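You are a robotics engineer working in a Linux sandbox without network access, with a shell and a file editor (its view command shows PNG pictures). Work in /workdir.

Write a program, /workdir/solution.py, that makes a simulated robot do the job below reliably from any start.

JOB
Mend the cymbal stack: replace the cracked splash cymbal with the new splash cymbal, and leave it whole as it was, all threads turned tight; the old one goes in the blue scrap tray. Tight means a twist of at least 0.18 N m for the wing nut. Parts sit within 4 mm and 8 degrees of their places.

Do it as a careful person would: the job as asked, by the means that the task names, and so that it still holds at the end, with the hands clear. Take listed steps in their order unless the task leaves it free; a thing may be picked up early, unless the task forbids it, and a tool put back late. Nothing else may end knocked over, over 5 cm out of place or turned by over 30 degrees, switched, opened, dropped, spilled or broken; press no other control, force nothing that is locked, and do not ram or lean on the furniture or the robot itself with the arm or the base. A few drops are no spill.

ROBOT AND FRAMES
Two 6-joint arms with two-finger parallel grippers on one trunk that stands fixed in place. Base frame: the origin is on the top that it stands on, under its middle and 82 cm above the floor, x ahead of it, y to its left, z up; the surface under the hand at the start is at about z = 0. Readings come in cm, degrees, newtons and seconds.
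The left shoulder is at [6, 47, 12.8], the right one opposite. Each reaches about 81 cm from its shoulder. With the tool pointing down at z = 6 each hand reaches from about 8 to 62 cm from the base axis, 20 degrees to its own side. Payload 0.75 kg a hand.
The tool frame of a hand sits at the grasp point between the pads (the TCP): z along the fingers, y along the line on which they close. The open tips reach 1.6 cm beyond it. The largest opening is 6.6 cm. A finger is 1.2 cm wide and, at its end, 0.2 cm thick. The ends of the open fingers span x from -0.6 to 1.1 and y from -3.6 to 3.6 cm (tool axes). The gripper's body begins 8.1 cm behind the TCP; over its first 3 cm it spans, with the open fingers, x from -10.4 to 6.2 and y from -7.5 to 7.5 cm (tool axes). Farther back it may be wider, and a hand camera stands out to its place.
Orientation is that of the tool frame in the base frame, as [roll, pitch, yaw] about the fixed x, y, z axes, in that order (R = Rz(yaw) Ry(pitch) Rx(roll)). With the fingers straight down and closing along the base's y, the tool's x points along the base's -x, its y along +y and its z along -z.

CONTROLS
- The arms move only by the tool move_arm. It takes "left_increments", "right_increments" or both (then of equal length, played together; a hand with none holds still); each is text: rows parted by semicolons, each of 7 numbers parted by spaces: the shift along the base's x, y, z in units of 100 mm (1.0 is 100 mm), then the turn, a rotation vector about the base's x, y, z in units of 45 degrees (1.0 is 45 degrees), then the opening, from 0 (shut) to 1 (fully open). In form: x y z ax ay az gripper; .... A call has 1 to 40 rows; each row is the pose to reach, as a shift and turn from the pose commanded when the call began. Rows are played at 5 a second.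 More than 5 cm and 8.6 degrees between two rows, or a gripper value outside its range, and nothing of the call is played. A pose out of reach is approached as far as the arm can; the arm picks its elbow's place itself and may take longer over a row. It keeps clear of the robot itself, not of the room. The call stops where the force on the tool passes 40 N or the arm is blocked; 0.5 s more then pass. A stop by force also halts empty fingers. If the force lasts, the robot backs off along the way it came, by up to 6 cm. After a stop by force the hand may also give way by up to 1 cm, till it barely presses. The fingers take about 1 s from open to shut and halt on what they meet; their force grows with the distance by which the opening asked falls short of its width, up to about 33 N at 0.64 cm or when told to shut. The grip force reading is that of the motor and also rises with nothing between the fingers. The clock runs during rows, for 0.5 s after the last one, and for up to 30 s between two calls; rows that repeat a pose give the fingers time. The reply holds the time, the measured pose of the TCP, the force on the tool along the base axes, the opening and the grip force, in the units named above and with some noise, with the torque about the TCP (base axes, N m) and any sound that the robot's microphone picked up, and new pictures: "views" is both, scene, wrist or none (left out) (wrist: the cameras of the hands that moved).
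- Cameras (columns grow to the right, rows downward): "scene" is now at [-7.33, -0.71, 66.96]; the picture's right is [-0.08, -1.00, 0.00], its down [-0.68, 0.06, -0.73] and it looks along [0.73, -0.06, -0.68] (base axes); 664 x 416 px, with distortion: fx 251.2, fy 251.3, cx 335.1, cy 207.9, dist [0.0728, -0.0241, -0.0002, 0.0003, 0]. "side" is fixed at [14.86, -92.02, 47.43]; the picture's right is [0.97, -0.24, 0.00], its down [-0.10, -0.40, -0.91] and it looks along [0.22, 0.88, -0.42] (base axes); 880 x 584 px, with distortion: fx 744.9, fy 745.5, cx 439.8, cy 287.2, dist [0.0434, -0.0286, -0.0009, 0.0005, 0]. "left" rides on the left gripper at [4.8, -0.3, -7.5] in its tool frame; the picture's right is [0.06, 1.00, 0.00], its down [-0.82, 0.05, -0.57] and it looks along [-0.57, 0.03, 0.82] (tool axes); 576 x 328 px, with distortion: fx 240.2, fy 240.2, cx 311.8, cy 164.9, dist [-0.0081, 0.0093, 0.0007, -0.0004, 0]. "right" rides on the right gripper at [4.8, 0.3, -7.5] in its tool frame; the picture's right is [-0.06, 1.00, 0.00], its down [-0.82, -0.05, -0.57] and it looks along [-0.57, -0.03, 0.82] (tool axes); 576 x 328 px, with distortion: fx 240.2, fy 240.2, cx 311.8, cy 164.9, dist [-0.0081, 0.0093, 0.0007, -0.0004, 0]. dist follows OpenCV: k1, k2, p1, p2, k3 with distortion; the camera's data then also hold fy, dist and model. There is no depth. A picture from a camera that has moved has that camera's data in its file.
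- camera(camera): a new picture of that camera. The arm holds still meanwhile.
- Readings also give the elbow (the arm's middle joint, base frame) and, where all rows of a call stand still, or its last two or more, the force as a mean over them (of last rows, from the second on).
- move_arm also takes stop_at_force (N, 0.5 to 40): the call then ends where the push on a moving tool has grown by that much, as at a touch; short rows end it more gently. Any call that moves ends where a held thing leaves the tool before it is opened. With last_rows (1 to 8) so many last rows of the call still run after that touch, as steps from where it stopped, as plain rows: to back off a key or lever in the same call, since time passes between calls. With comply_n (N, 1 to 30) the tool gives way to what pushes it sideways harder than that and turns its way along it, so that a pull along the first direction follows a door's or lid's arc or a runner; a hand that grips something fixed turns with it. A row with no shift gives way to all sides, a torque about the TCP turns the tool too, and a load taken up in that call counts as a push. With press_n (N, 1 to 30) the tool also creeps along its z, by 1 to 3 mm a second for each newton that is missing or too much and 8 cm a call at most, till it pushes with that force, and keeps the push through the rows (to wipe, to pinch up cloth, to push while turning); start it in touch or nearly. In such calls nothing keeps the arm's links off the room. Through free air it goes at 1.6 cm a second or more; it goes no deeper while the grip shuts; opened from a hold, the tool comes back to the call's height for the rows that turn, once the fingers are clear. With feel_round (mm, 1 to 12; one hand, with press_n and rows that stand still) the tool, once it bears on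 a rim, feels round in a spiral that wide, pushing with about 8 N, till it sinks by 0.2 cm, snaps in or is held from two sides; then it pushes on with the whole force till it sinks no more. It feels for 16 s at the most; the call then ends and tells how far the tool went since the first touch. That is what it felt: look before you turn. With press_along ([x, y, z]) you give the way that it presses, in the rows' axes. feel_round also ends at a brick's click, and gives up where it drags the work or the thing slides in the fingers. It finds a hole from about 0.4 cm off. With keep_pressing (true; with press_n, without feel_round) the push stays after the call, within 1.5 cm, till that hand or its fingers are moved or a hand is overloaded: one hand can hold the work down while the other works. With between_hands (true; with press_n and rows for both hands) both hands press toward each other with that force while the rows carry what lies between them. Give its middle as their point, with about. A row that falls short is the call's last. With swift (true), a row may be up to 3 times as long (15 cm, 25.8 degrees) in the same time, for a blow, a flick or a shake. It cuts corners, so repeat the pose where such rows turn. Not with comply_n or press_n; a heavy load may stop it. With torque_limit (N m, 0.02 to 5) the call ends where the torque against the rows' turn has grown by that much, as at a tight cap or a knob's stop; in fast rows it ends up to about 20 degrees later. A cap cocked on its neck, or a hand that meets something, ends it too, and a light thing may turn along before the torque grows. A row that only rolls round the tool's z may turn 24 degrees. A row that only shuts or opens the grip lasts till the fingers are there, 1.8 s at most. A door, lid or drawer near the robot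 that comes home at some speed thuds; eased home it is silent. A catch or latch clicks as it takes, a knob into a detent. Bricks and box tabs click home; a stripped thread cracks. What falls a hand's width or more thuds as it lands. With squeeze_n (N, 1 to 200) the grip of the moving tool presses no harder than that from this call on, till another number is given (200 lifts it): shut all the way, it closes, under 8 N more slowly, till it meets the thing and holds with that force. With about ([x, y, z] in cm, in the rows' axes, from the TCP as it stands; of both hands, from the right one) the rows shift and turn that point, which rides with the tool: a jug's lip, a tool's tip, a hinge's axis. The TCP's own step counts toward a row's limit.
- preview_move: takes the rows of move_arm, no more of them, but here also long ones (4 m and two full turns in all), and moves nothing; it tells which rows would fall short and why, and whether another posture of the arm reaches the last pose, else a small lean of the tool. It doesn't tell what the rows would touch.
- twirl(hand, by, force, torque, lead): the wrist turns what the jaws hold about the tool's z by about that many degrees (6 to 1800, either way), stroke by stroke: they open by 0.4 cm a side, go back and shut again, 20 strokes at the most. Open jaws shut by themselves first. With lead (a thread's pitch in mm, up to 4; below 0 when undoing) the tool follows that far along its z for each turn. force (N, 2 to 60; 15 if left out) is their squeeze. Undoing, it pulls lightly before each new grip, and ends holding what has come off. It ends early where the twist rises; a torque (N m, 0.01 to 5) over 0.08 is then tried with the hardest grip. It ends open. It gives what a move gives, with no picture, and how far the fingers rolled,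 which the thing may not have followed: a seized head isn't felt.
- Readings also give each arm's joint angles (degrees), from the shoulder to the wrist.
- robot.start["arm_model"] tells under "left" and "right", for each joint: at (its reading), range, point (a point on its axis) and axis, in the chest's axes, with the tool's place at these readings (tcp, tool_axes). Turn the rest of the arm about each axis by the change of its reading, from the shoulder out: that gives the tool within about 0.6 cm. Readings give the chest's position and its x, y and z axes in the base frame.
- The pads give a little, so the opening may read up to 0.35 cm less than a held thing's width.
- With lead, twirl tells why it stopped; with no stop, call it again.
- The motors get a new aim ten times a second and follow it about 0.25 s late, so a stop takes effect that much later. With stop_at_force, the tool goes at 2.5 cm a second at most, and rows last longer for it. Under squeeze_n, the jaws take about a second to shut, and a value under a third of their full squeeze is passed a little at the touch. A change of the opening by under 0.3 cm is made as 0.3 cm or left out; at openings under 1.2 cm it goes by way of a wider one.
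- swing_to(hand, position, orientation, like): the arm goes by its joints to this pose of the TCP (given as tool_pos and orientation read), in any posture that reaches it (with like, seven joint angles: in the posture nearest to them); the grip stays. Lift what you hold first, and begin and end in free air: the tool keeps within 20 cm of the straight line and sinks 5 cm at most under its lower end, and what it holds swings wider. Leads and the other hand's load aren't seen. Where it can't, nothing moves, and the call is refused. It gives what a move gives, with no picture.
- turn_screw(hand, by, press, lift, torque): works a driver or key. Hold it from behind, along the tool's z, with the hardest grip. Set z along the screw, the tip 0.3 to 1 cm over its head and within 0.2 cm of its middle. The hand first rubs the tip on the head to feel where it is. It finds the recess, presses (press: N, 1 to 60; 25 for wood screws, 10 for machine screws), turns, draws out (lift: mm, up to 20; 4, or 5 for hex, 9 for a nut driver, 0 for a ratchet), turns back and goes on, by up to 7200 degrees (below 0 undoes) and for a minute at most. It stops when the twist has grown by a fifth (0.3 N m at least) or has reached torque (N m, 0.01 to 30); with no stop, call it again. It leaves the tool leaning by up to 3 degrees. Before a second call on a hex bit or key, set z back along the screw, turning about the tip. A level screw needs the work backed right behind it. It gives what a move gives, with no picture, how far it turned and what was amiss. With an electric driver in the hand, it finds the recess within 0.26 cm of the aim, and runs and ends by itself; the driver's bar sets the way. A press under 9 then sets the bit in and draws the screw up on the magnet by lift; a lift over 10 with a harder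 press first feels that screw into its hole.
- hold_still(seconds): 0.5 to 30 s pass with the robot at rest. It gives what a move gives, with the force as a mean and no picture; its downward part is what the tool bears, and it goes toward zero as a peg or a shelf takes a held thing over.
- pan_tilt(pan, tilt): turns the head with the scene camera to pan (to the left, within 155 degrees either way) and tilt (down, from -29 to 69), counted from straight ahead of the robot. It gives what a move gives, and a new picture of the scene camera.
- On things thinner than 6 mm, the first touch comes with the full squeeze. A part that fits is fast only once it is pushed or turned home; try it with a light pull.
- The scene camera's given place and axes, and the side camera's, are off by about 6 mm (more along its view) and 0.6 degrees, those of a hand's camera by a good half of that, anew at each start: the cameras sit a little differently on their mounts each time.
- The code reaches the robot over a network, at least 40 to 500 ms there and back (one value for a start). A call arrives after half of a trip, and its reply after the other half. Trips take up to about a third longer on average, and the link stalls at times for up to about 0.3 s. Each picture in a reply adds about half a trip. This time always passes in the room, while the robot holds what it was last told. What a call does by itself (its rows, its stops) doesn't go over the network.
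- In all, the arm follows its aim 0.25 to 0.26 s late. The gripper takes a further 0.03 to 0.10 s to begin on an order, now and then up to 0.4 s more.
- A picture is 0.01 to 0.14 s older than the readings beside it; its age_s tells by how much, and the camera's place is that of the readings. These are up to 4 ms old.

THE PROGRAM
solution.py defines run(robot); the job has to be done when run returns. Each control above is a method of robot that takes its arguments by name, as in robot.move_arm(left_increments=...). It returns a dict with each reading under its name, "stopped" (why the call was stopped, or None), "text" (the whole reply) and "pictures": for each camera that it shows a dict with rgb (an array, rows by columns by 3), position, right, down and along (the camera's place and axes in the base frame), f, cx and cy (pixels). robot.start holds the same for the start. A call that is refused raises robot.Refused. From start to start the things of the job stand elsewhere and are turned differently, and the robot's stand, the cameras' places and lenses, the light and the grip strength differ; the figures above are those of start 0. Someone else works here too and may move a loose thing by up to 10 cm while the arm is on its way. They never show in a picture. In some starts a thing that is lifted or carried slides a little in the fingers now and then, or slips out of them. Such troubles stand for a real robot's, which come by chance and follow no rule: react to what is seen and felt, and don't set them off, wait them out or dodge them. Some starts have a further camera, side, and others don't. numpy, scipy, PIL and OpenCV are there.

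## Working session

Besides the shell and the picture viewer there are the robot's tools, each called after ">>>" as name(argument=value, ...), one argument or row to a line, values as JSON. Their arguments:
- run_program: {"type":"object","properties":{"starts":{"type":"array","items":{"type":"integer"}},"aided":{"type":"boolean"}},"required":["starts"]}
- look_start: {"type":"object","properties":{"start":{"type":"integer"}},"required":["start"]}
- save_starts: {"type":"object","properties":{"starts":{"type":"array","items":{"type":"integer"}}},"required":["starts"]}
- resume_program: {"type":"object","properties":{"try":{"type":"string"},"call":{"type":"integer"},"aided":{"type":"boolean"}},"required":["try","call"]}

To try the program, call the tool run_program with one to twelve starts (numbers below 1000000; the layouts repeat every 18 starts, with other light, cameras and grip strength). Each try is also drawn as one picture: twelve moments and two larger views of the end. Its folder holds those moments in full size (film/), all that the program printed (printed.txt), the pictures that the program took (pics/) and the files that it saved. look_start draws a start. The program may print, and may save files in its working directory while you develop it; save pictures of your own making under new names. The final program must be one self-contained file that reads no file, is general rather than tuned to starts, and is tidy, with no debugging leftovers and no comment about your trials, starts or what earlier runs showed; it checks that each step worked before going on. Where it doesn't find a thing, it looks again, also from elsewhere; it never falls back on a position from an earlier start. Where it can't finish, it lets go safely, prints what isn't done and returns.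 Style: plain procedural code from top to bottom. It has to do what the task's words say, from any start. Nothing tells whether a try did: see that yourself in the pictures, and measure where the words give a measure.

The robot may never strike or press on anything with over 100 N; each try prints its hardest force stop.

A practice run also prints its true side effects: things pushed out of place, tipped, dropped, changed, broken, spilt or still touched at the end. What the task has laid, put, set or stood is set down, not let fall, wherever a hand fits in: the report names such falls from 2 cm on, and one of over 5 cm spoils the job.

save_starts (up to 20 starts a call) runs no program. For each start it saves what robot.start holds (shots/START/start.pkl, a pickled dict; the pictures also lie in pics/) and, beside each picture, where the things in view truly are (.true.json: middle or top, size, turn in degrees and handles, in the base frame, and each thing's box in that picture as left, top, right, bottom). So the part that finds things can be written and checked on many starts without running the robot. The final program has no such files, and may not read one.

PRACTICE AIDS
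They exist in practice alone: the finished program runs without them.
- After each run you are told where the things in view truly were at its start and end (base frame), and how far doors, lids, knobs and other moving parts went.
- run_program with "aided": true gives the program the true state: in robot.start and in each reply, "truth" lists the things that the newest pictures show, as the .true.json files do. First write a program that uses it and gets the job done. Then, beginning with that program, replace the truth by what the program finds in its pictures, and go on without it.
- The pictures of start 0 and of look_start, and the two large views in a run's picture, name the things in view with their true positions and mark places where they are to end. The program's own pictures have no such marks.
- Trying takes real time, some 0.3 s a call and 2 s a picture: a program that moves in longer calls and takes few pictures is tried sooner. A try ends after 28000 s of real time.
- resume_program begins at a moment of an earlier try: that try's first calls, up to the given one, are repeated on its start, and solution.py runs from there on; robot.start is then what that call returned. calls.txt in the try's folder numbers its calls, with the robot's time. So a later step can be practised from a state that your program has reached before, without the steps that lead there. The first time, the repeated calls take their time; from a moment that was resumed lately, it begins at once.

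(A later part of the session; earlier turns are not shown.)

```bash
cd /workdir && cat src/g_handle.py
```

```text
# ------------------------------------------------------------------------ taking and setting down

def plan_of(poses, room=9.0, **details):
    return SimpleNamespace(poses=poses, room=room, **details)


def best_plan(cell, arm, plans, enough=2.5):
    """The first of these plans whose tool poses all leave enough room, else the roomiest."""
    best = plan_of([], 0.6)
    for plan in plans:
        path = []
        for pose in plan.poses:
            angles = angles_for(arm, pose) if plan.room > best.room else None
            if angles is None or (path and np.abs(angles - path[-1]).max() > 60):
                break
            plan.room = min(plan.room, clearance(cell, arm, angles, fingers=False))
            path.append(angles)
        if len(path) == len(plan.poses) and plan.room > best.room:
            best = plan
        if best.room >= enough:
            break
    trace("plan", arm.name, {k: v for k, v in vars(best).items() if np.isscalar(v)})  #dev
    if not best.poses:
        raise Missed(f"the {arm.name} arm has no room for the next move")
    return best


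def azimuths(arm, place, step=15, first=0):
    """All headings of the hand, from the one straight out from the shoulder."""
    outward = azimuth_of(place - arm.points[0]) + first
    return [outward + turn for turn in sorted(range(-180, 180, step), key=abs)]


def backed(pose, distance):
    return pose @ pose_of((0, 0, -distance))


def held_at(part, place, azimuth, tilt=0.0):
    """The tool pose that holds the part's entry at this place, its far side tilted down."""
    x, z = part.in_hand[0, :3], part.in_hand[2, :3]
    ahead = z if abs(z[2]) < 0.95 else -x
    axes = rotation(heading(azimuth + 90) * tilt) @ rotation(UP * (azimuth - azimuth_of(ahead)))
    return pose_of(place - axes[:, 2] * part.entry, axes) @ inverse(part.in_hand)


def take_hold(cell, arm, part, in_hand, widths):
    """Shuts the fingers, and checks by their opening that the part is between them."""
    opening = arm.opening
    set_fingers(cell, arm, 0.0, rows=4, squeeze_n=200 if part.is_cymbal else part.squeeze)
    trace("shut", part.name, arm.width, cell.reply[arm.name + "_gripper_force"])  #dev
    if not widths[0] < arm.width < widths[1]:
        set_fingers(cell, arm, opening)
        return False
    arm.held, part.pose, part.in_hand, part.gripped_width = part, None, in_hand, arm.width
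    return True


def finger_room(cell, part, poses, opening):
    points = np.vstack([carry(pose, finger_points(6.6 * opening, side)) for pose in poses for side in (1, -1)])
    if (points[:, 2] - floor_under(cell, points)).min() < 0.15:
        return 0.0
    return 9.0 if on_rod(cell, part) and not part.is_cymbal else 3 * things_gap(cell, points, but=part)


def small_grips(cell, arm, part):
    """Ways to grip the felt by its side, or the nut by its wings' ends or by one wing's faces."""
    place = part.pose[:3, 3]
    if part is cell.felt:
        spins = [azimuth - azimuth_of(part.pose[:3, 0]) for azimuth in azimuths(arm, place, 20)]
        ways = [(spin, (0, 0, 1.5), 0, pitch, 0.9, (2.3, 3.6)) for pitch in (60, 75, 45, 90) for spin in spins]
    else:
        pitches = (90, 75, 60, 48)
        ways = [(spin, (0, 0, 1.8), 0, pitch, 0.5, (4.8, 5.5)) for pitch in pitches for spin in (0, 180)]
        ways += [(spin, (0, -2.0, 1.9), 90, pitch, 0.8, (0.25, 0.7)) for pitch in pitches for spin in (0, 180)]
    for margin, roll, (spin, middle, azimuth, pitch, back, widths) in product((1.6, 0.8), (0, 180), ways):
        pose = part.pose @ turning(UP * spin) @ backed(pose_of(middle, tool_axes(azimuth, pitch, roll)), back)
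        away = shifted(pose, UP * (ROD_TOP + 2.5 - place[2])) if on_rod(cell, part) else backed(shifted(pose, UP), 5)
        opening = min(1.0, (widths[1] + margin) / 6.6)
        room = min(2 * margin, finger_room(cell, part, [pose, backed(pose, 2), backed(pose, 4)], opening))
        yield plan_of([backed(pose, 5), pose, away], room, spin=spin, pitch=pitch, opening=opening, widths=widths)


def pick_small(cell, arm, part):
    plan = best_plan(cell, arm, small_grips(cell, arm, part))
    expected = part.pose
    travel(cell, arm, plan.poses[0], plan.opening)
    if not see_again(cell, look(cell, arm.name), part):
        part.pose = None
        raise Missed(f"the {part.name} is not where it was")
    if np.linalg.norm(part.pose[:3, 3] - expected[:3, 3]) > 0.8:
        raise Missed(f"the {part.name} has moved")
    hover, grip, away = (part.pose @ inverse(expected) @ pose for pose in plan.poses)
    from_rod = on_rod(cell, part)
    glide(cell, arm, backed(grip, 2.5), grip, step=0.6)
    settle(cell, arm, grip, (0.12, 0.12, 0.2))
    set_fingers(cell, arm, min(plan.opening, (plan.widths[1] + 0.4) / 6.6))
    in_hand = inverse(true_tool(arm)) @ part.pose @ turning(UP * plan.spin)
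    if not take_hold(cell, arm, part, shifted(in_hand, [0, -in_hand[1, 3], 0]), plan.widths):
        glide(cell, arm, hover)
        raise Missed(f"the fingers missed the {part.name}")
    tool = true_tool(arm)
    if from_rod:
        glide(cell, arm, shifted(tool, UP * (away[2, 3] - tool[2, 3])), step=0.3)
    else:
        glide(cell, arm, shifted(tool, UP), away, step=0.5)
    see_held(cell, arm)


def park(cell, arm):
    """Stands the nut or the felt on the mat in front of the stack."""
    part = arm.held
    spots = [(-13, 1), (-13, -7), (-13, 6)] if part is cell.felt else [(-13, -7), (-13, 6.5), (-13, 1)]
    plans = []
    for spot in spots:
        place = on_board(cell, *spot, MAT_TOP)[:3, 3]
        room = things_gap(cell, part.hull + place)
        for azimuth in azimuths(arm, place):
            pose = held_at(part, place, azimuth)
            plans.append(plan_of([shifted(pose, UP * 4), pose, backed(pose, 5)], place=place, azimuth=azimuth,
                                 room=min(2 * room, finger_room(cell, part, [shifted(pose, UP * 0.3)], 1.0))))
    plan = best_plan(cell, arm, plans)
    travel(cell, arm, plan.poses[0])
    see_held(cell, arm)
    pose = held_at(part, plan.place, plan.azimuth)
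    glide(cell, arm, shifted(pose, UP * 0.5))
    settle(cell, arm, shifted(pose, UP * 0.5), (0.3, 0.3, 0.2))
    glide(cell, arm, shifted(pose, -UP * 0.15), step=0.2)
    release_small(cell, arm, MAT_TOP)


def release_small(cell, arm, height):
    part, tool = arm.held, true_tool(arm)
    pose = tool @ part.in_hand
    let_go(arm, pose_of([*pose[:2, 3], height], rotation(UP * azimuth_of(pose[:3, 0]))))
    set_fingers(cell, arm, 1.0)
    glide(cell, arm, backed(tool, 5), step=0.7)
    if not see_again(cell, look(cell, arm.name), part):
        part.pose = None
        raise Missed(f"the {part.name} did not stay where it was set")


# A cymbal is pinched by its rim, one finger under it. It is tipped for this, so that the hand
# stays above the table.

TIP = 20.0
PINCH_WIDTHS = (0.07, 0.45)


def pinch_on(part, azimuth, roll):
    """The tool's pose in the frame of a cymbal that it pinches."""
    axes = tool_axes(azimuth, -part.slope, roll)
    return pose_of(-part.radius * heading(azimuth) + axes[:, 2] * 0.6, axes)


def lower_tip_at(tip, azimuth, pitch, roll):
    """The pose of the open hand whose lower fingertip is at this place."""
    axes = tool_axes(azimuth, pitch, roll)
    return pose_of(tip - axes @ [0, -3.3 * np.sign(axes[2, 1]), 1.6], axes)


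def scoop_poses(part, pose, azimuth, pitch, roll):
    """The open hand's way to having its lower fingertip under the rim of a resting cymbal."""
    ahead = unit(heading(azimuth) - pose[:3, 2] * (heading(azimuth) @ pose[:3, 2]))
    tip = pose[:3, 3] + ahead * (2.0 - part.radius) - UP * (0.45 + 2.0 * np.tan(np.radians(pitch)))
    under = lower_tip_at(tip, azimuth, pitch, roll)
    return [shifted(under, UP * 4 - 3 * heading(azimuth)), shifted(under, -3 * heading(azimuth)), under]


def cymbal_grips(cell, arm, part, first):
    entry = carry(part.pose, UP * part.entry)
    lift = ROD_TOP + 3 - entry[2] if on_rod(cell, part) else 7
    for azimuth, pitch, roll in product(first, (18, 26), (90, -90)):
        tipping = turning(heading(azimuth + 90) * TIP, entry + 1.5 * heading(azimuth))
        pinch = tipping @ pose_of(entry - UP * part.entry) @ pinch_on(part, azimuth, roll)
        poses = scoop_poses(part, part.pose, azimuth, pitch, roll) + [pinch, shifted(pinch, UP * lift)]
        yield plan_of(poses, azimuth=azimuth, pitch=pitch, roll=roll)


def pick_cymbal(cell, arm, part):
    headings = [-arm.side * (90 + turn) for turn in sorted(range(-60, 61, 10), key=abs)]
    plan = best_plan(cell, arm, cymbal_grips(cell, arm, part, headings))
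    travel(cell, arm, plan.poses[0], 1.0)
    if not see_again(cell, look(cell, arm.name), part, 0.2, 3.0) and not see_again(cell, look(cell, "scene"), part, 0.2, 3.0):
        part.pose = None
        raise Missed(f"the {part.name} is not where it was")
    plan = next(other for other in cymbal_grips(cell, arm, part, [plan.azimuth])
                if (other.pitch, other.roll) == (plan.pitch, plan.roll))
    hover, before, under, pinch, lifted = plan.poses
    glide(cell, arm, before)
    settle(cell, arm, before, (0.2, 0.2, 0.15))
    glide(cell, arm, under, step=0.5)
    glide(cell, arm, pinch, opening=0.4, step=0.4)
    if not take_hold(cell, arm, part, inverse(pinch_on(part, plan.azimuth, plan.roll)), PINCH_WIDTHS):
        glide(cell, arm, under, before, hover, opening=1.0, step=0.5)
        raise Missed(f"the fingers missed the {part.name}")
    part.roll = plan.roll
    glide(cell, arm, lifted, step=0.3)


def pick(cell, arm, part):
    """Sees to it that this hand holds the part."""
    if arm.held is part:
        return
    if part.pose is None:
        find_part(cell, part)
    (pick_cymbal if part.is_cymbal else pick_small)(cell, arm, part)


def thread_onto_rod(cell, arm, over_rod):
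    """Lowers the held part's hole over the rod's end, feeling round for it if it catches there."""
    part = arm.held
    glide(cell, arm, over_rod(ROD_TOP + 1.3), step=0.6)
    see_held(cell, arm)
    glide(cell, arm, over_rod(ROD_TOP + 0.4), step=0.25)
    settle(cell, arm, over_rod(ROD_TOP + 0.4), (0.07, 0.07, 0.25), carry(part.in_hand, UP * part.entry))
    in_hand, pressing = part.in_hand, over_rod(ROD_TOP - 1.0)
    glide(cell, arm, pressing, step=0.2)
    for radius in (0.25, 0.4, 0.55, None):
        see_held(cell, arm)
        trace("entry", entry_of(cell, part), arm.force)  #dev
        if entry_of(cell, part)[2] < ROD_TOP - 0.5:
            return np.linalg.norm(entry_of(cell, part)[:2]) < 0.6
        if radius:
            glide(cell, arm, *(shifted(pressing, radius * heading(turn)) for turn in range(0, 400, 45)), pressing, step=0.2)
    part.in_hand = in_hand
    return False


def put_on_rod(cell, arm, height):
    """Slides the held part down the rod until it rests at this height, and lets go of it."""
    part = arm.held
    tilt, seat = TIP if part.is_cymbal else 0.0, on_board(cell, 0, 0, height)
    lowest = height + part.entry + (0.4 if part.is_cymbal else -0.1)

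    def over_rod(level, azimuth):
        return held_at(part, on_board(cell, 0, 0, level)[:3, 3], azimuth, tilt)

    def leaving(azimuth):
        if part.is_cymbal:
            return scoop_poses(part, seat, azimuth, 14, part.roll)[::-1]
        return [backed(over_rod(lowest, azimuth), 5)]

    plan = best_plan(cell, arm, (plan_of([over_rod(ROD_TOP + 3, azimuth), over_rod(lowest, azimuth)] + leaving(azimuth),
                                         azimuth=azimuth) for azimuth in azimuths(arm, seat[:3, 3], 10)))
    travel(cell, arm, plan.poses[0])
    if not thread_onto_rod(cell, arm, lambda level: over_rod(level, plan.azimuth)):
        glide(cell, arm, over_rod(ROD_TOP + 3, plan.azimuth), step=0.4)
        raise Missed(f"the {part.name} did not go over the rod")
    glide(cell, arm, over_rod(lowest, plan.azimuth), step=0.25)
    trace("lowest", entry_of(cell, part), arm.force)  #dev
    if part.is_cymbal:
        let_go(arm, seat)
        set_fingers(cell, arm, 0.5)
        under, before, hover = leaving(plan.azimuth)
        glide(cell, arm, under, opening=1.0, step=0.3)
        glide(cell, arm, before, hover, step=0.6)
        if not see_again(cell, look(cell, arm.name), part, 0.2, 4.0) and not see_again(cell, look(cell, "scene"), part, 0.2, 4.0):
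            part.pose = None
    else:
        release_small(cell, arm, height)
    if not on_rod(cell, part):
        raise Missed(f"the {part.name} is not on the rod")


def nudge_level(cell, arm, part):
    """A cymbal lies askew while its hole hangs on the rod's sleeve: a push at its low side frees it."""
    stand_by(cell, other_arm(cell, arm))
    for attempt in range(5):
        lean = part.pose[:3, 2]
        if angle_between(lean, UP) < 2.5:
            return
        low = unit(lean * [1, 1, 0])
        rim = on_board(cell, 0, 0, part.pose[2, 3] - part.radius * (lean @ low))[:3, 3] + low * part.radius
        plans = []
        for pitch, azimuth in product((70, 55, 85), azimuths(arm, rim)):
            axes = tool_axes(azimuth, pitch, 0)
            fingers = np.vstack([finger_points(0, 1), finger_points(0, -1)]) @ axes.T
            fingers -= UP * (fingers[:, 2].min() + 0.7)
            pose = pose_of(rim + fingers[0] - axes @ FINGER[0] - low * (fingers[fingers[:, 2] < 0.4] @ low).min(), axes)
            poses = [shifted(pose, low + UP * 4), shifted(pose, low), shifted(pose, -low * (0.55 + 0.15 * attempt))]
            plans.append(plan_of(poses, finger_room(cell, part, poses, 0.0)))
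        above, beside, pushing = best_plan(cell, arm, plans).poses
        travel(cell, arm, above, 0.0)
        glide(cell, arm, beside, step=0.6)
        settle(cell, arm, beside, (0.2, 0.2, 0.15), UP * 1.6)
        glide(cell, arm, pushing, step=0.15)
        trace("push", carry(inverse(cell.board), carry(true_tool(arm), UP * 1.6)), carry(inverse(cell.board), carry(pushing, UP * 1.6)))  #dev
        glide(cell, arm, beside, above, step=0.5)
        stand_by(cell, arm)
        if not see_again(cell, look(cell, "scene"), part, 0.2, 3.0, [on_board(cell, 0, 0, part.seat), part.pose]):
            break
    raise Missed(f"the {part.name} does not lie level")


def stand_by(cell, arm):
    """Takes the hand, with what it holds, out of the other hand's way."""
    x, y, z = true_tool(arm)[:3, 3]
    if y * arm.side > 30 and z > 24 and (arm.held or arm.opening == 1):
        return None
    if not arm.held:
        return travel(cell, arm, rest_pose(arm), 1.0)
    places = [np.array([x, y * arm.side, z]) for z in (24, 28) for y in (32, 26) for x in (30, 34)]
    plans = (plan_of([held_at(arm.held, place, azimuth, 35)]) for place in places for azimuth in azimuths(arm, place)[:3])
    return travel(cell, arm, best_plan(cell, arm, plans, 3).poses[0])


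def hand_over(cell, giver):
    """Passes the cymbal to the other hand, which pinches the opposite side of its rim."""
    part, taker = giver.held, other_arm(cell, giver)
    stand_by(cell, taker)
    plans = []
    for x, z, turn in product((30, 34, 38), (24, 28), (80, 70, 60)):
        place, azimuth = np.array([x, 0, z]), turn * giver.side
        pinch = pose_of(place - UP * part.entry) @ pinch_on(part, azimuth, 90)
        if all(angles is not None and clearance(cell, taker, angles, fingers=False) > 2.5
               for angles in (angles_for(taker, pinch), angles_for(taker, backed(pinch, 6)))):
            plans.append(plan_of([held_at(part, place, -azimuth)], azimuth=azimuth))
    plan = best_plan(cell, giver, plans)
    travel(cell, giver, plan.poses[0])
    see_held(cell, giver)
    pose = pose_now(cell, part)
    grip = pinch_on(part, plan.azimuth, 90)
    pinch = pose_of(pose[:3, 3], axes_from(pose[:3, 2], heading(0))) @ grip
    travel(cell, taker, backed(pinch, 6), 1.0)
    glide(cell, taker, pinch)
    settle(cell, taker, pinch, (0.2, 0.2, 0.15))
    if giver.held is not part or not take_hold(cell, taker, part, inverse(grip), PINCH_WIDTHS):
        glide(cell, taker, backed(pinch, 6))
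        raise Missed(f"the {taker.name} hand did not get hold of the {part.name}")
    giver.held, part.roll = None, 90
    set_fingers(cell, giver, 1.0)
    glide(cell, giver, backed(true_tool(giver), 6))


def tray_plans(cell, part):
    """The far rim is set on the tray's floor and the near rim is let down on the lower finger.

    That finger then stands up and leaves toward a corner, where the rim cannot follow it.
    """
    floor = carry(cell.tray, UP * TRAY_FLOOR)
    for azimuth in (110, 100, 120, 90, 130, 80, 70, 60):
        ahead = heading(azimuth)
        far = floor + ahead * 10.5
        down = held_at(part, far, azimuth, 21)
        rim = carry(down @ part.in_hand, part.hull[:18])
        down = shifted(down, far - rim[rim[:, 2].argmin()] + cross(UP, ahead) * (cross(UP, ahead) @ (rim[rim[:, 2].argmin()] - rim.mean(axis=0))))
        corner = max((carry(cell.tray, (x, y, TRAY_FLOOR)) for x in (-9.2, 9.2) for y in (-9.2, 9.2)), key=lambda corner: -corner @ ahead)
        tips = [(far - ahead * 17.3 + UP * 4.1, 24), (far - ahead * 18.2 + UP * 2.0, 45), (far - ahead * 19 + UP * 1.2, 62),
                (corner + UP * 1.1, 70), (corner + UP * 7, 70)]
        yield plan_of([shifted(down, UP * 6), shifted(down, UP * 0.7), down]
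                      + [lower_tip_at(tip, azimuth, pitch, part.roll) for tip, pitch in tips], azimuth=azimuth)


def lay_in_tray(cell, arm):
    part = arm.held
    see_held(cell, arm)
    see_tray(cell)
    plan = best_plan(cell, arm, tray_plans(cell, part))
    travel(cell, arm, plan.poses[0])
    see_held(cell, arm)
    moved = see_tray(cell)
    if moved is None or moved > 1.5:
        stand_by(cell, arm)
        raise Missed("the scrap tray is not where it was")
    plan = next(other for other in tray_plans(cell, part) if other.azimuth == plan.azimuth)
    glide(cell, arm, plan.poses[1])
    settle(cell, arm, plan.poses[1], (0.2, 0.2, 0.2))
    glide(cell, arm, plan.poses[2], step=0.2)
    let_go(arm, cell.tray @ pose_of(UP * TRAY_FLOOR))
    set_fingers(cell, arm, 0.4)
    for pose in plan.poses[3:]:
        glide(cell, arm, pose, opening=1.0, step=0.5)
        note(cell, "tray", look(cell, arm.name), part, None)  #dev
    stand_by(cell, arm)
    if not see_again(cell, look(cell, "scene"), part, 1.0, 2.0) or not in_tray(cell, part):
        raise Missed(f"the {part.name} does not lie flat in the tray")
```

```bash
cd /workdir && cat src/c_room.py src/d_see.py
```

```text
# ---------------------------------------------------------------------- keeping clear of things

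# Points on the hand's surface in the tool frame: rail, cameras and wrist.
HAND_POINTS = np.array(
    [(x, y, z) for x in (-2.4, 2.4) for y in (-7.5, -3.7, 0, 3.7, 7.5) for z in (-7.9, -10.9)]
    + [(x, y, z) for x in (-10.4, -7) for y in (-2.5, 2.5) for z in (-9, -14.5)]
    + [(6.2, y, z) for y in (-1.3, 1.3) for z in (-7, -10)]
    + [(x, y, z) for x in (-3.2, 3.2) for y in (-3, 3) for z in (-14, -18, -22)], float)
# Sections through a finger: z, the span along x, and the thickness outward from the pad.
FINGER_SECTIONS = np.array([(-6.2, -2.4, 2.6, 2.5), (-4.2, -2.0, 3.0, 2.5), (-1.5, -1.4, 1.8, 1.3), (1.7, -0.45, 0.95, 0.25)])
FINGER = np.array([(np.interp(z, *FINGER_SECTIONS.T[[0, x]]), out * np.interp(z, *FINGER_SECTIONS.T[[0, 3]]), z)
                   for z in (1.7, 0.7, -0.4, -1.5, -2.8, -4.2, -6.2) for x in (1, 2) for out in (0, 1)])


def finger_points(width, side):
    return (FINGER + [0, width / 2, 0]) * [1, side, 1]


def cylinder_gap(points, middle, radius, low, high):
    across = np.hypot(points[:, 0] - middle[0], points[:, 1] - middle[1]) - radius
    along = np.maximum(low - points[:, 2], points[:, 2] - high)
    return np.where((across > 0) & (along > 0), np.hypot(across, along), np.maximum(across, along))


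def rod_gap(points, first, last, radius):
    share = np.clip((points - first) @ (last - first) / np.sum((last - first) ** 2), 0, 1)
    return np.linalg.norm(points - first - share[:, None] * (last - first), axis=1) - radius


def part_gap(part, points):
    local = carry(inverse(part.pose), points)
    out = np.hypot(local[:, 0], local[:, 1])
    top = np.interp(out, [3.0, 4.5, part.radius], [part.height, 0.6 * part.height, 0.2]) if part.is_cymbal else part.height
    return cylinder_gap(local, (0, 0), part.radius, 0, top)


def hand_points(arm, tool, fingers=True):
    points = [HAND_POINTS]
    if fingers:
        points += [finger_points(max(arm.width, 6.6 * arm.opening), side) for side in (1, -1)]
        if arm.held:
            points.append(carry(arm.held.in_hand, arm.held.hull))
    return carry(tool, np.vstack(points))


def things_gap(cell, points, but=None):
    """How far these points stay from the stand, the pegs, the tray's walls and the parts."""
    local = carry(inverse(cell.board), points)
    gaps = [cylinder_gap(local, (0, 0), 6.6, 0, 3.5), cylinder_gap(local, (0, 0), 0.6, 0, ROD_TOP),
            cylinder_gap(local, NEW_PEG, 1.6, 0, 7.5), cylinder_gap(local, SPARE_PEG, 1.6, 0, 6.5)]
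    x, y, z = carry(inverse(cell.tray), points).T
    gaps.append(np.maximum(np.abs(np.maximum(np.abs(x), np.abs(y)) - TRAY_WIDTH / 2 + 0.1) - 0.2, z - TRAY_TOP))
    gaps += [part_gap(part, points) for part in cell.parts if part.pose is not None and part is not but]
    return min(gap.min() for gap in gaps)


def floor_under(cell, points):
    in_tray = np.abs(carry(inverse(cell.tray), points)[..., :2]).max(axis=-1) < TRAY_WIDTH / 2
    on_mat = (np.abs(carry(inverse(cell.board), points)[..., :2] - MAT_MIDDLE) < np.array(MAT_SIZE) / 2).all(axis=-1)
    return np.where(in_tray, TRAY_FLOOR, np.where(on_mat, MAT_TOP, 0.0))


def room_gap(cell, points):
    """How far these points stay from the table, the things on it, the leaflet, the wall and the mast."""
    x, y, z = carry(inverse(cell.board), points).T
    gaps = [z - MAT_TOP, rod_gap(points, np.zeros(3), cell.mast_top, 3.0), cylinder_gap(points, (0, 0), 5.5, 0, 9),
            np.maximum.reduce([0.83 * (13 - x) + 0.55 * z, z - 27, np.abs(y) - 34]), 33 - x]
    gaps += [cylinder_gap(points, arm.points[0], 11, 0, 9) for arm in cell.arms.values()]
    return min(things_gap(cell, points), *(gap.min() for gap in gaps))


def clearance(cell, arm, angles, fingers=True):
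    """The least room that the arm has at these angles; joints near a limit count as little room."""
    tool = true_tool(arm, angles)
    points = hand_points(arm, tool, fingers)
    joints = chain(arm, angles)[1]
    gaps = [room_gap(cell, points), room_gap(cell, joints[2:5]) - 3.5,
            rod_gap(points, joints[0], joints[1], 5.0).min(), rod_gap(points, joints[1], joints[2], 3.5).min(),
            (angles[4] - 12) / 2, (117 - angles[4]) / 2, (angles[2] - 20) / 2, (158 - angles[2]) / 2,
            (angles - arm.limits[:, 0]).min() / 2, (arm.limits[:, 1] - angles).min() / 2]
    other = other_arm(cell, arm)
    joints = chain(other, other.angles)[1]
    gaps += [rod_gap(points, joints[i], joints[j], 4.5).min() for i, j in ((1, 2), (2, 4))]
    others = hand_points(other, true_tool(other), fingers)
    gaps.append(np.sqrt(((points[:, None] - others) ** 2).sum(axis=2).min()) - 2)
    return min(gaps)


def other_arm(cell, arm):
    return cell.arms["left" if arm.name == "right" else "right"]


def line_is_clear(cell, arm, first, last, least):
    """The line keeps 2.5 cm of room; near an end, no less than that end has."""
    count = int(np.abs((last - first) * [1, 1, 1, 0.5, 0.5, 0.3]).max() / 2.5) + 2
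    for k in sorted(range(1, count), key=lambda k: k % 4):
        wanted = min(2.5, least[0] - 0.2 + 0.3 * k, least[1] - 0.2 + 0.3 * (count - k))
        if clearance(cell, arm, first + (last - first) * k / count) < wanted:
            return False
    return True


def route(cell, arm, goal):
    """Corners in joint space of a clear way to the goal, or None."""
    first = arm.angles
    room = clearance(cell, arm, first), clearance(cell, arm, goal)
    if line_is_clear(cell, arm, first, goal, room):
        return [goal]
    chance = np.random.default_rng(0)
    ends = [[], []]
    for attempt in range(400):
        via = between(true_tool(arm, first), true_tool(arm, goal), chance.uniform(-0.1, 1.1))
        via = nudge(np.r_[chance.normal([0, 0, 8], 5), chance.normal(0, 12, 3)], via[:3, 3]) @ via
        via = angles_for(arm, via) if attempt % 2 else first + (goal - first) * chance.uniform() + chance.normal(
            [0, -8, -8, 0, 0, 0], 15)
        if via is None or clearance(cell, arm, via) < 3:
            continue
        reached = line_is_clear(cell, arm, first, via, (room[0], 3)), line_is_clear(cell, arm, via, goal, (3, room[1]))
        if all(reached):
            return [via, goal]
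        for end in (0, 1):
            if reached[end]:
                ends[end].append(via)
                for partner in ends[1 - end][:3]:
                    if line_is_clear(cell, arm, via, partner, (3, 3)):
                        return [via, partner, goal] if end == 0 else [partner, via, goal]
    return None


def travel(cell, arm, pose, opening=None):
    """Takes the tool to the pose by a clear way."""
    for attempt in range(3):
        if not arm.in_step:
            get_in_step(cell, arm)
        goal = angles_for(arm, pose)
        corners = None if goal is None else route(cell, arm, goal)
        if corners is None:
            trace("no route", arm.angles, goal, clearance(cell, arm, arm.angles), goal is not None and clearance(cell, arm, goal))  #dev
            break
        step = 2.0 if arm.held else 3.0
        path = sum((in_rows(arm, a, b, step) for a, b in zip([arm.angles] + corners, corners)), [])
        stopped = play(cell, arm, path, opening)
        if not stopped and np.linalg.norm(true_tool(arm)[:3, 3] - pose[:3, 3]) < 1.5:
            return
    raise Unfinished(f"the {arm.name} arm finds no clear way")


# ------------------------------------------------------------------------------------ seeing

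def given_pose(picture):
    return pose_of(picture["position"], axes_from(picture["along"], np.asarray(picture["right"], float)))


def view_of(picture, pose):
    shade = picture["rgb"].astype(np.float32) / 255
    return SimpleNamespace(
        pose=pose, focal=np.array([picture["f"], picture.get("fy", picture["f"])]),
        middle=np.array([picture["cx"], picture["cy"]]), lens=np.asarray(picture.get("dist", np.zeros(5)), float),
        shade=cv2.GaussianBlur(shade, (0, 0), 0.7), light=cv2.GaussianBlur(shade ** 2.2, (0, 0), 0.7),
        covered=np.zeros(shade.shape[:2], np.uint8))


def project(view, points):
    x, y, z = np.moveaxis(carry(inverse(view.pose), points), -1, 0)
    x, y = x / np.maximum(z, 0.01), y / np.maximum(z, 0.01)
    k1, k2, p1, p2, k3 = view.lens
    r2 = np.minimum(x * x + y * y, 3.0)
    scale = 1 + r2 * (k1 + r2 * (k2 + r2 * k3))
    bent = [x * scale + 2 * p1 * x * y + p2 * (r2 + 2 * x * x), y * scale + p1 * (r2 + 2 * y * y) + 2 * p2 * x * y]
    return np.stack(bent, axis=-1) * view.focal + view.middle


def ray_through(view, pixel):
    flat = cv2.undistortPoints(((np.asarray(pixel, float) - view.middle) / view.focal).reshape(1, 1, 2),
                               np.eye(3), view.lens)
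    return view.pose[:3, :3] @ unit(np.r_[flat.ravel(), 1])


def point_at_height(view, pixel, height):
    ray = ray_through(view, pixel)
    return view.pose[:3, 3] + ray * (height - view.pose[2, 3]) / ray[2]


def cover(view, points, margin):
    """Marks the part of the picture that these points span as not to be used."""
    points = points[carry(inverse(view.pose), points)[:, 2] > 0.8]
    if len(points) > 2:
        hull = cv2.convexHull(np.clip(project(view, points), -3000, 3000).round().astype(np.int32))
        cv2.fillConvexPoly(view.covered, hull, 1)
        cv2.polylines(view.covered, [hull], True, 1, 2 * margin)


def cover_robot(cell, view, own=None):
    for arm in cell.arms.values():
        tool = true_tool(arm)
        for side in (1, -1):
            cover(view, carry(tool, finger_points(arm.width, side)), 4 if arm is own else 2)
        if arm is not own:
            cover(view, carry(tool, HAND_POINTS[:20]), 2)
            cover(view, carry(tool, HAND_POINTS[20:]), 2)
            joints = chain(arm, arm.angles)[1]
            box = 3.0 * np.array(list(product((-1, 1), repeat=3)))
            for first, last in ((1, 2), (2, 4)):
                cover(view, np.vstack([joints[first] + box, joints[last] + box]), 2)


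def look(cell, name):
    """A new picture, with the camera's true pose as well as it is known."""
    picture = cell.robot.camera(camera=name)["pictures"][name]
    arm = cell.arms.get(name)
    if arm:
        read = given_pose(picture) @ inverse(arm.mount)
        miss = difference(read, chain(arm, arm.angles)[0])
        slope = jacobian(arm, arm.angles)
        arm.angles = arm.angles + np.linalg.solve(slope.T @ slope + 0.01 * np.eye(6), slope.T @ miss)
        view = view_of(picture, true_camera(arm, arm.angles, arm.errors))
        view.angles = arm.angles
    else:
        view = view_of(picture, cell.head_error @ given_pose(picture))
    cover_robot(cell, view, arm)
    return view


def sample(image, pixels):
    flat = pixels.reshape(-1, 2).astype(np.float32)
    padded = np.vstack([flat, np.zeros((-len(flat) % 1000, 2), np.float32)]).reshape(-1, 1000, 2)
    values = cv2.remap(image, padded, None, cv2.INTER_LINEAR, borderMode=cv2.BORDER_CONSTANT)
    return values.reshape(len(padded) * 1000, -1)[:len(flat)].reshape(*pixels.shape[:-1], -1)


def in_sight(view, points):
    pixels = project(view, points)
    size = np.array(view.covered.shape[::-1])
    seen = ((pixels > 3) & (pixels < size - 4)).all(axis=-1) & (carry(inverse(view.pose), points)[..., 2] > 1)
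    columns, rows = np.moveaxis(np.clip(pixels, 0, size - 1).round().astype(int), -1, 0)
    return seen & (view.covered[rows, columns] == 0)


# An outline is an array of points on edges, each paired with a point a little farther along.

def ring(pose, radius, height=0.0, count=90):
    angles = np.linspace(0, 2 * np.pi, count, endpoint=False)[:, None] + [0, 0.01 / radius]
    return carry(pose, np.stack([radius * np.cos(angles), radius * np.sin(angles), height + 0 * angles], axis=-1))


def segment(first, last, count):
    first, last = np.asarray(first, float), np.asarray(last, float)
    shares = (np.arange(count)[:, None] + 0.5) / count + [0, 0.01 / np.linalg.norm(last - first)]
    return first + shares[..., None] * (last - first)


def rectangle(pose, size, height, count, corner=0.0):
    x, y = size[0] / 2, size[1] / 2
    sides = [segment((x * s, (corner - y) * s, height), (x * s, (y - corner) * s, height), count) for s in (1, -1)]
    sides += [segment(((x - corner) * s, y * s, height), ((corner - x) * s, y * s, height), count) for s in (1, -1)]
    return carry(pose, np.vstack(sides))


def behind_disc(eye, points, pose, radius):
    eye, points = carry(inverse(pose), eye), carry(inverse(pose), points)
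    share = -eye[2] / (points[:, 2] - eye[2] + 1e-9)
    hits = eye + share[:, None] * (points - eye)
    return (share > 0) & (share < 0.99) & (np.hypot(hits[:, 0], hits[:, 1]) < radius)


def behind_solid(eye, points, solid):
    rate = (points - eye) @ solid.planes[:, :3].T
    share = -(solid.planes[:, :3] @ eye + solid.planes[:, 3] + 0.04) / (rate + 1e-12)
    return np.where(rate < 0, share, 0).max(axis=1) < np.minimum(np.where(rate < 0, 1, share).min(axis=1), 1)


def behind_part(eye, points, part, pose):
    if part.is_cymbal:
        return behind_disc(eye, points, pose, part.radius) | behind_disc(
            eye, points, pose @ pose_of(UP * 0.7 * part.height), 3.2)
    eye, points = carry(inverse(pose), eye), carry(inverse(pose), points)
    return np.any([behind_solid(eye, points, solid) for solid in part.solids], axis=0)


def unhidden(cell, view, outline, but=None):
    """Drops the points that lie behind a part."""
    for part in cell.parts:
        pose = pose_now(cell, part)
        if pose is not None and part is not but:
            outline = outline[~behind_part(view.pose[:3, 3], outline[:, 0], part, pose)]
    return outline


def silhouette(eye, solid):
    rays = solid.corners - eye
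    flat = rays @ axes_from(rays.mean(axis=0), np.array([0.31, 0.57, 0.76]))
    loop = solid.corners[ConvexHull(flat[:, :2] / flat[:, 2:]).vertices]
    return np.vstack([segment(a, b, 1 + int(np.linalg.norm(b - a) / 0.25)) for a, b in zip(loop, np.roll(loop, 1, axis=0))])


def outline_of(view, part, pose):
    """The edges that the part would show at this pose."""
    if part.is_cymbal:
        return ring(pose, part.radius, count=150)
    eye = carry(inverse(pose), view.pose[:3, 3])
    edges = np.vstack([silhouette(eye, solid) for solid in part.solids] + [part.creases])
    edges = edges[np.sort(np.unique((edges[:, 0] / 0.08).round(), axis=0, return_index=True)[1])]
    return carry(pose, edges[~behind_part(eye, edges[:, 0], part, np.eye(4))])


def holder_of(cell, part):
    return next((arm for arm in cell.arms.values() if arm.held is part), None)


def pose_now(cell, part):
    holder = holder_of(cell, part)
    return true_tool(holder) @ part.in_hand if holder else part.pose


def pixels_and_normals(view, outline):
    pixels = project(view, outline)
    along = pixels[..., 1, :] - pixels[..., 0, :]
    along /= np.linalg.norm(along, axis=-1, keepdims=True) + 1e-12
    return pixels[..., 0, :], along[..., ::-1] * [1, -1]


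def edge_directions(view, blur):
    """Per pixel, the doubled direction of the edge there, as a vector of length up to 1."""
    tone = cv2.GaussianBlur(np.log(view.shade + 0.08), (0, 0), blur)
    gx, gy = cv2.Sobel(tone, -1, 1, 0) / 8, cv2.Sobel(tone, -1, 0, 1) / 8
    energy = (gx * gx + gy * gy).sum(axis=2)
    gain = np.minimum(np.sqrt(energy) * blur / 0.12, 1) / (energy + 1e-9) * (view.covered == 0)
    return np.dstack([(gx * gx - gy * gy).sum(axis=2) * gain, 2 * (gx * gy).sum(axis=2) * gain]).astype(np.float32)


def agreement(field, pixels, normals):
    """How well outlines (along the last axis) lie on edges of their own direction."""
    found = sample(field, pixels)
    x, y = normals[..., 0], normals[..., 1]
    along = found[..., 0] * (x * x - y * y) + found[..., 1] * 2 * x * y
    return (along + along * along / (np.linalg.norm(found, axis=-1) + 1e-6) - 0.5 * np.linalg.norm(found, axis=-1)).sum(-1)


def moved_points(points, changes, pivot):
    """The points after each of many small motions."""
    turns = np.radians(changes[:, 3:]).reshape(-1, *[1] * (points.ndim - 1), 3)
    once = np.cross(turns, points - pivot)
    return points + changes[:, :3].reshape(turns.shape) + once + np.cross(turns, once) / 2


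def search_outline(view, outline, spread, pivot):
    """The motion, among many likely ones, that lays the outline best on the picture's edges."""
    chance = np.random.default_rng(0)
    outline = outline[::max(1, len(outline) // 160)]
    root = np.linalg.cholesky(spread + 1e-8 * np.eye(6))
    draws = chance.normal(size=(2500, 6)) * 1.2
    for blur, width in ((3.5, 0.35), (2.5, 0.18), (2.0, 0.08), (1.5, 0)):
        scores = agreement(edge_directions(view, blur),
                           *pixels_and_normals(view, moved_points(outline, draws @ root.T, pivot)))
        best = draws[np.argsort(0.1 * (draws ** 2).sum(axis=1) - scores)[:25]]
        draws = np.vstack([best, np.repeat(best, 24, axis=0) + chance.normal(size=(600, 6)) * width])
    return root @ best[0]


def nearest_edges(view, pixels, normals, reach):
    """The offset along each normal to the best edge within reach, and that edge's contrast."""
    offsets = np.arange(-reach - 1, reach + 1.01, 0.5)
    line = pixels[:, None] + offsets[:, None] * normals[:, None]
    beside = normals[:, None, ::-1] * [1, -1]
    light = sum(sample(view.light, line + k * beside) for k in (-1.2, 0, 1.2)) / 3
    steps = np.linalg.norm(light[:, 2:] - light[:, :-2], axis=2)
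    contrast = steps / (np.linalg.norm(light[:, 1:-1], axis=2) + 0.02)
    peak = (steps[:, 1:-1] >= steps[:, :-2]) & (steps[:, 1:-1] >= steps[:, 2:])
    merit = peak * (np.minimum(contrast, 0.2) + 0.1 * contrast)[:, 1:-1] * np.exp(-0.5 * (offsets[2:-2] / reach) ** 2)
    best, rows = merit.argmax(axis=1) + 1, np.arange(len(pixels))
    a, b, c = steps[rows, best - 1], steps[rows, best], steps[rows, best + 1]
    fine = np.clip(0.25 * (a - c) / np.minimum(a - 2 * b + c, -1e-9), -0.5, 0.5)
    return offsets[best + 1] + fine, contrast[rows, best] * (merit.max(axis=1) > 0)


def fit_outline(view, outline, spread, pivot, search=True):
    """Moves the outline onto the picture's edges; spread is the covariance of likely motions.

    Returns the motion, the information that the picture gives on it, and the share and the
    number of the visible points that then lie on an edge.
    """
    change = search_outline(view, outline, spread, pivot) if search and len(outline) else np.zeros(6)
    prior = np.linalg.inv(spread + 1e-8 * np.eye(6))
    for reach, tolerance in ((5, 2.0), (4, 1.5), (3, 1.0), (2, 0.6), (2, 0.4), (2, 0.4), (2, 0.4)):
        moved = carry(nudge(change, pivot), outline)
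        moved = moved[in_sight(view, moved[:, 0])]
        if len(moved) < 12:
            return SimpleNamespace(motion=np.eye(4), information=np.zeros((6, 6)), share=0.0, count=0, miss=1.0)
        pixels, normals = pixels_and_normals(view, moved)
        offsets, contrast = nearest_edges(view, pixels, normals, reach)
        nudged = project(view, moved_points(moved[:, 0], 1e-3 * np.eye(6), pivot + change[:3]))
        slope = ((nudged - pixels) * normals).sum(axis=2).T / 1e-3
        step = np.zeros(6)
        for _ in range(4):
            weights = np.minimum(contrast / 0.1, 1) ** 2 / (1 + ((offsets - slope @ step) / tolerance) ** 2) / tolerance
            information = slope.T @ (weights[:, None] * slope)
            step = np.linalg.solve(information + prior, slope.T @ (weights * offsets) - prior @ change)
        change = change + step
    on_edge = (np.abs(offsets) < 0.9) & (contrast > 0.05)
    return SimpleNamespace(motion=nudge(change, pivot), information=information, share=on_edge.mean(),
                           count=on_edge.sum(), miss=np.minimum(np.abs(offsets), 1).mean())


def spread_of(*sizes, axes=np.eye(3)):
    turn = np.kron(np.eye(2), axes)
    return turn @ np.diag(np.array(sizes, float) ** 2) @ turn.T
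```

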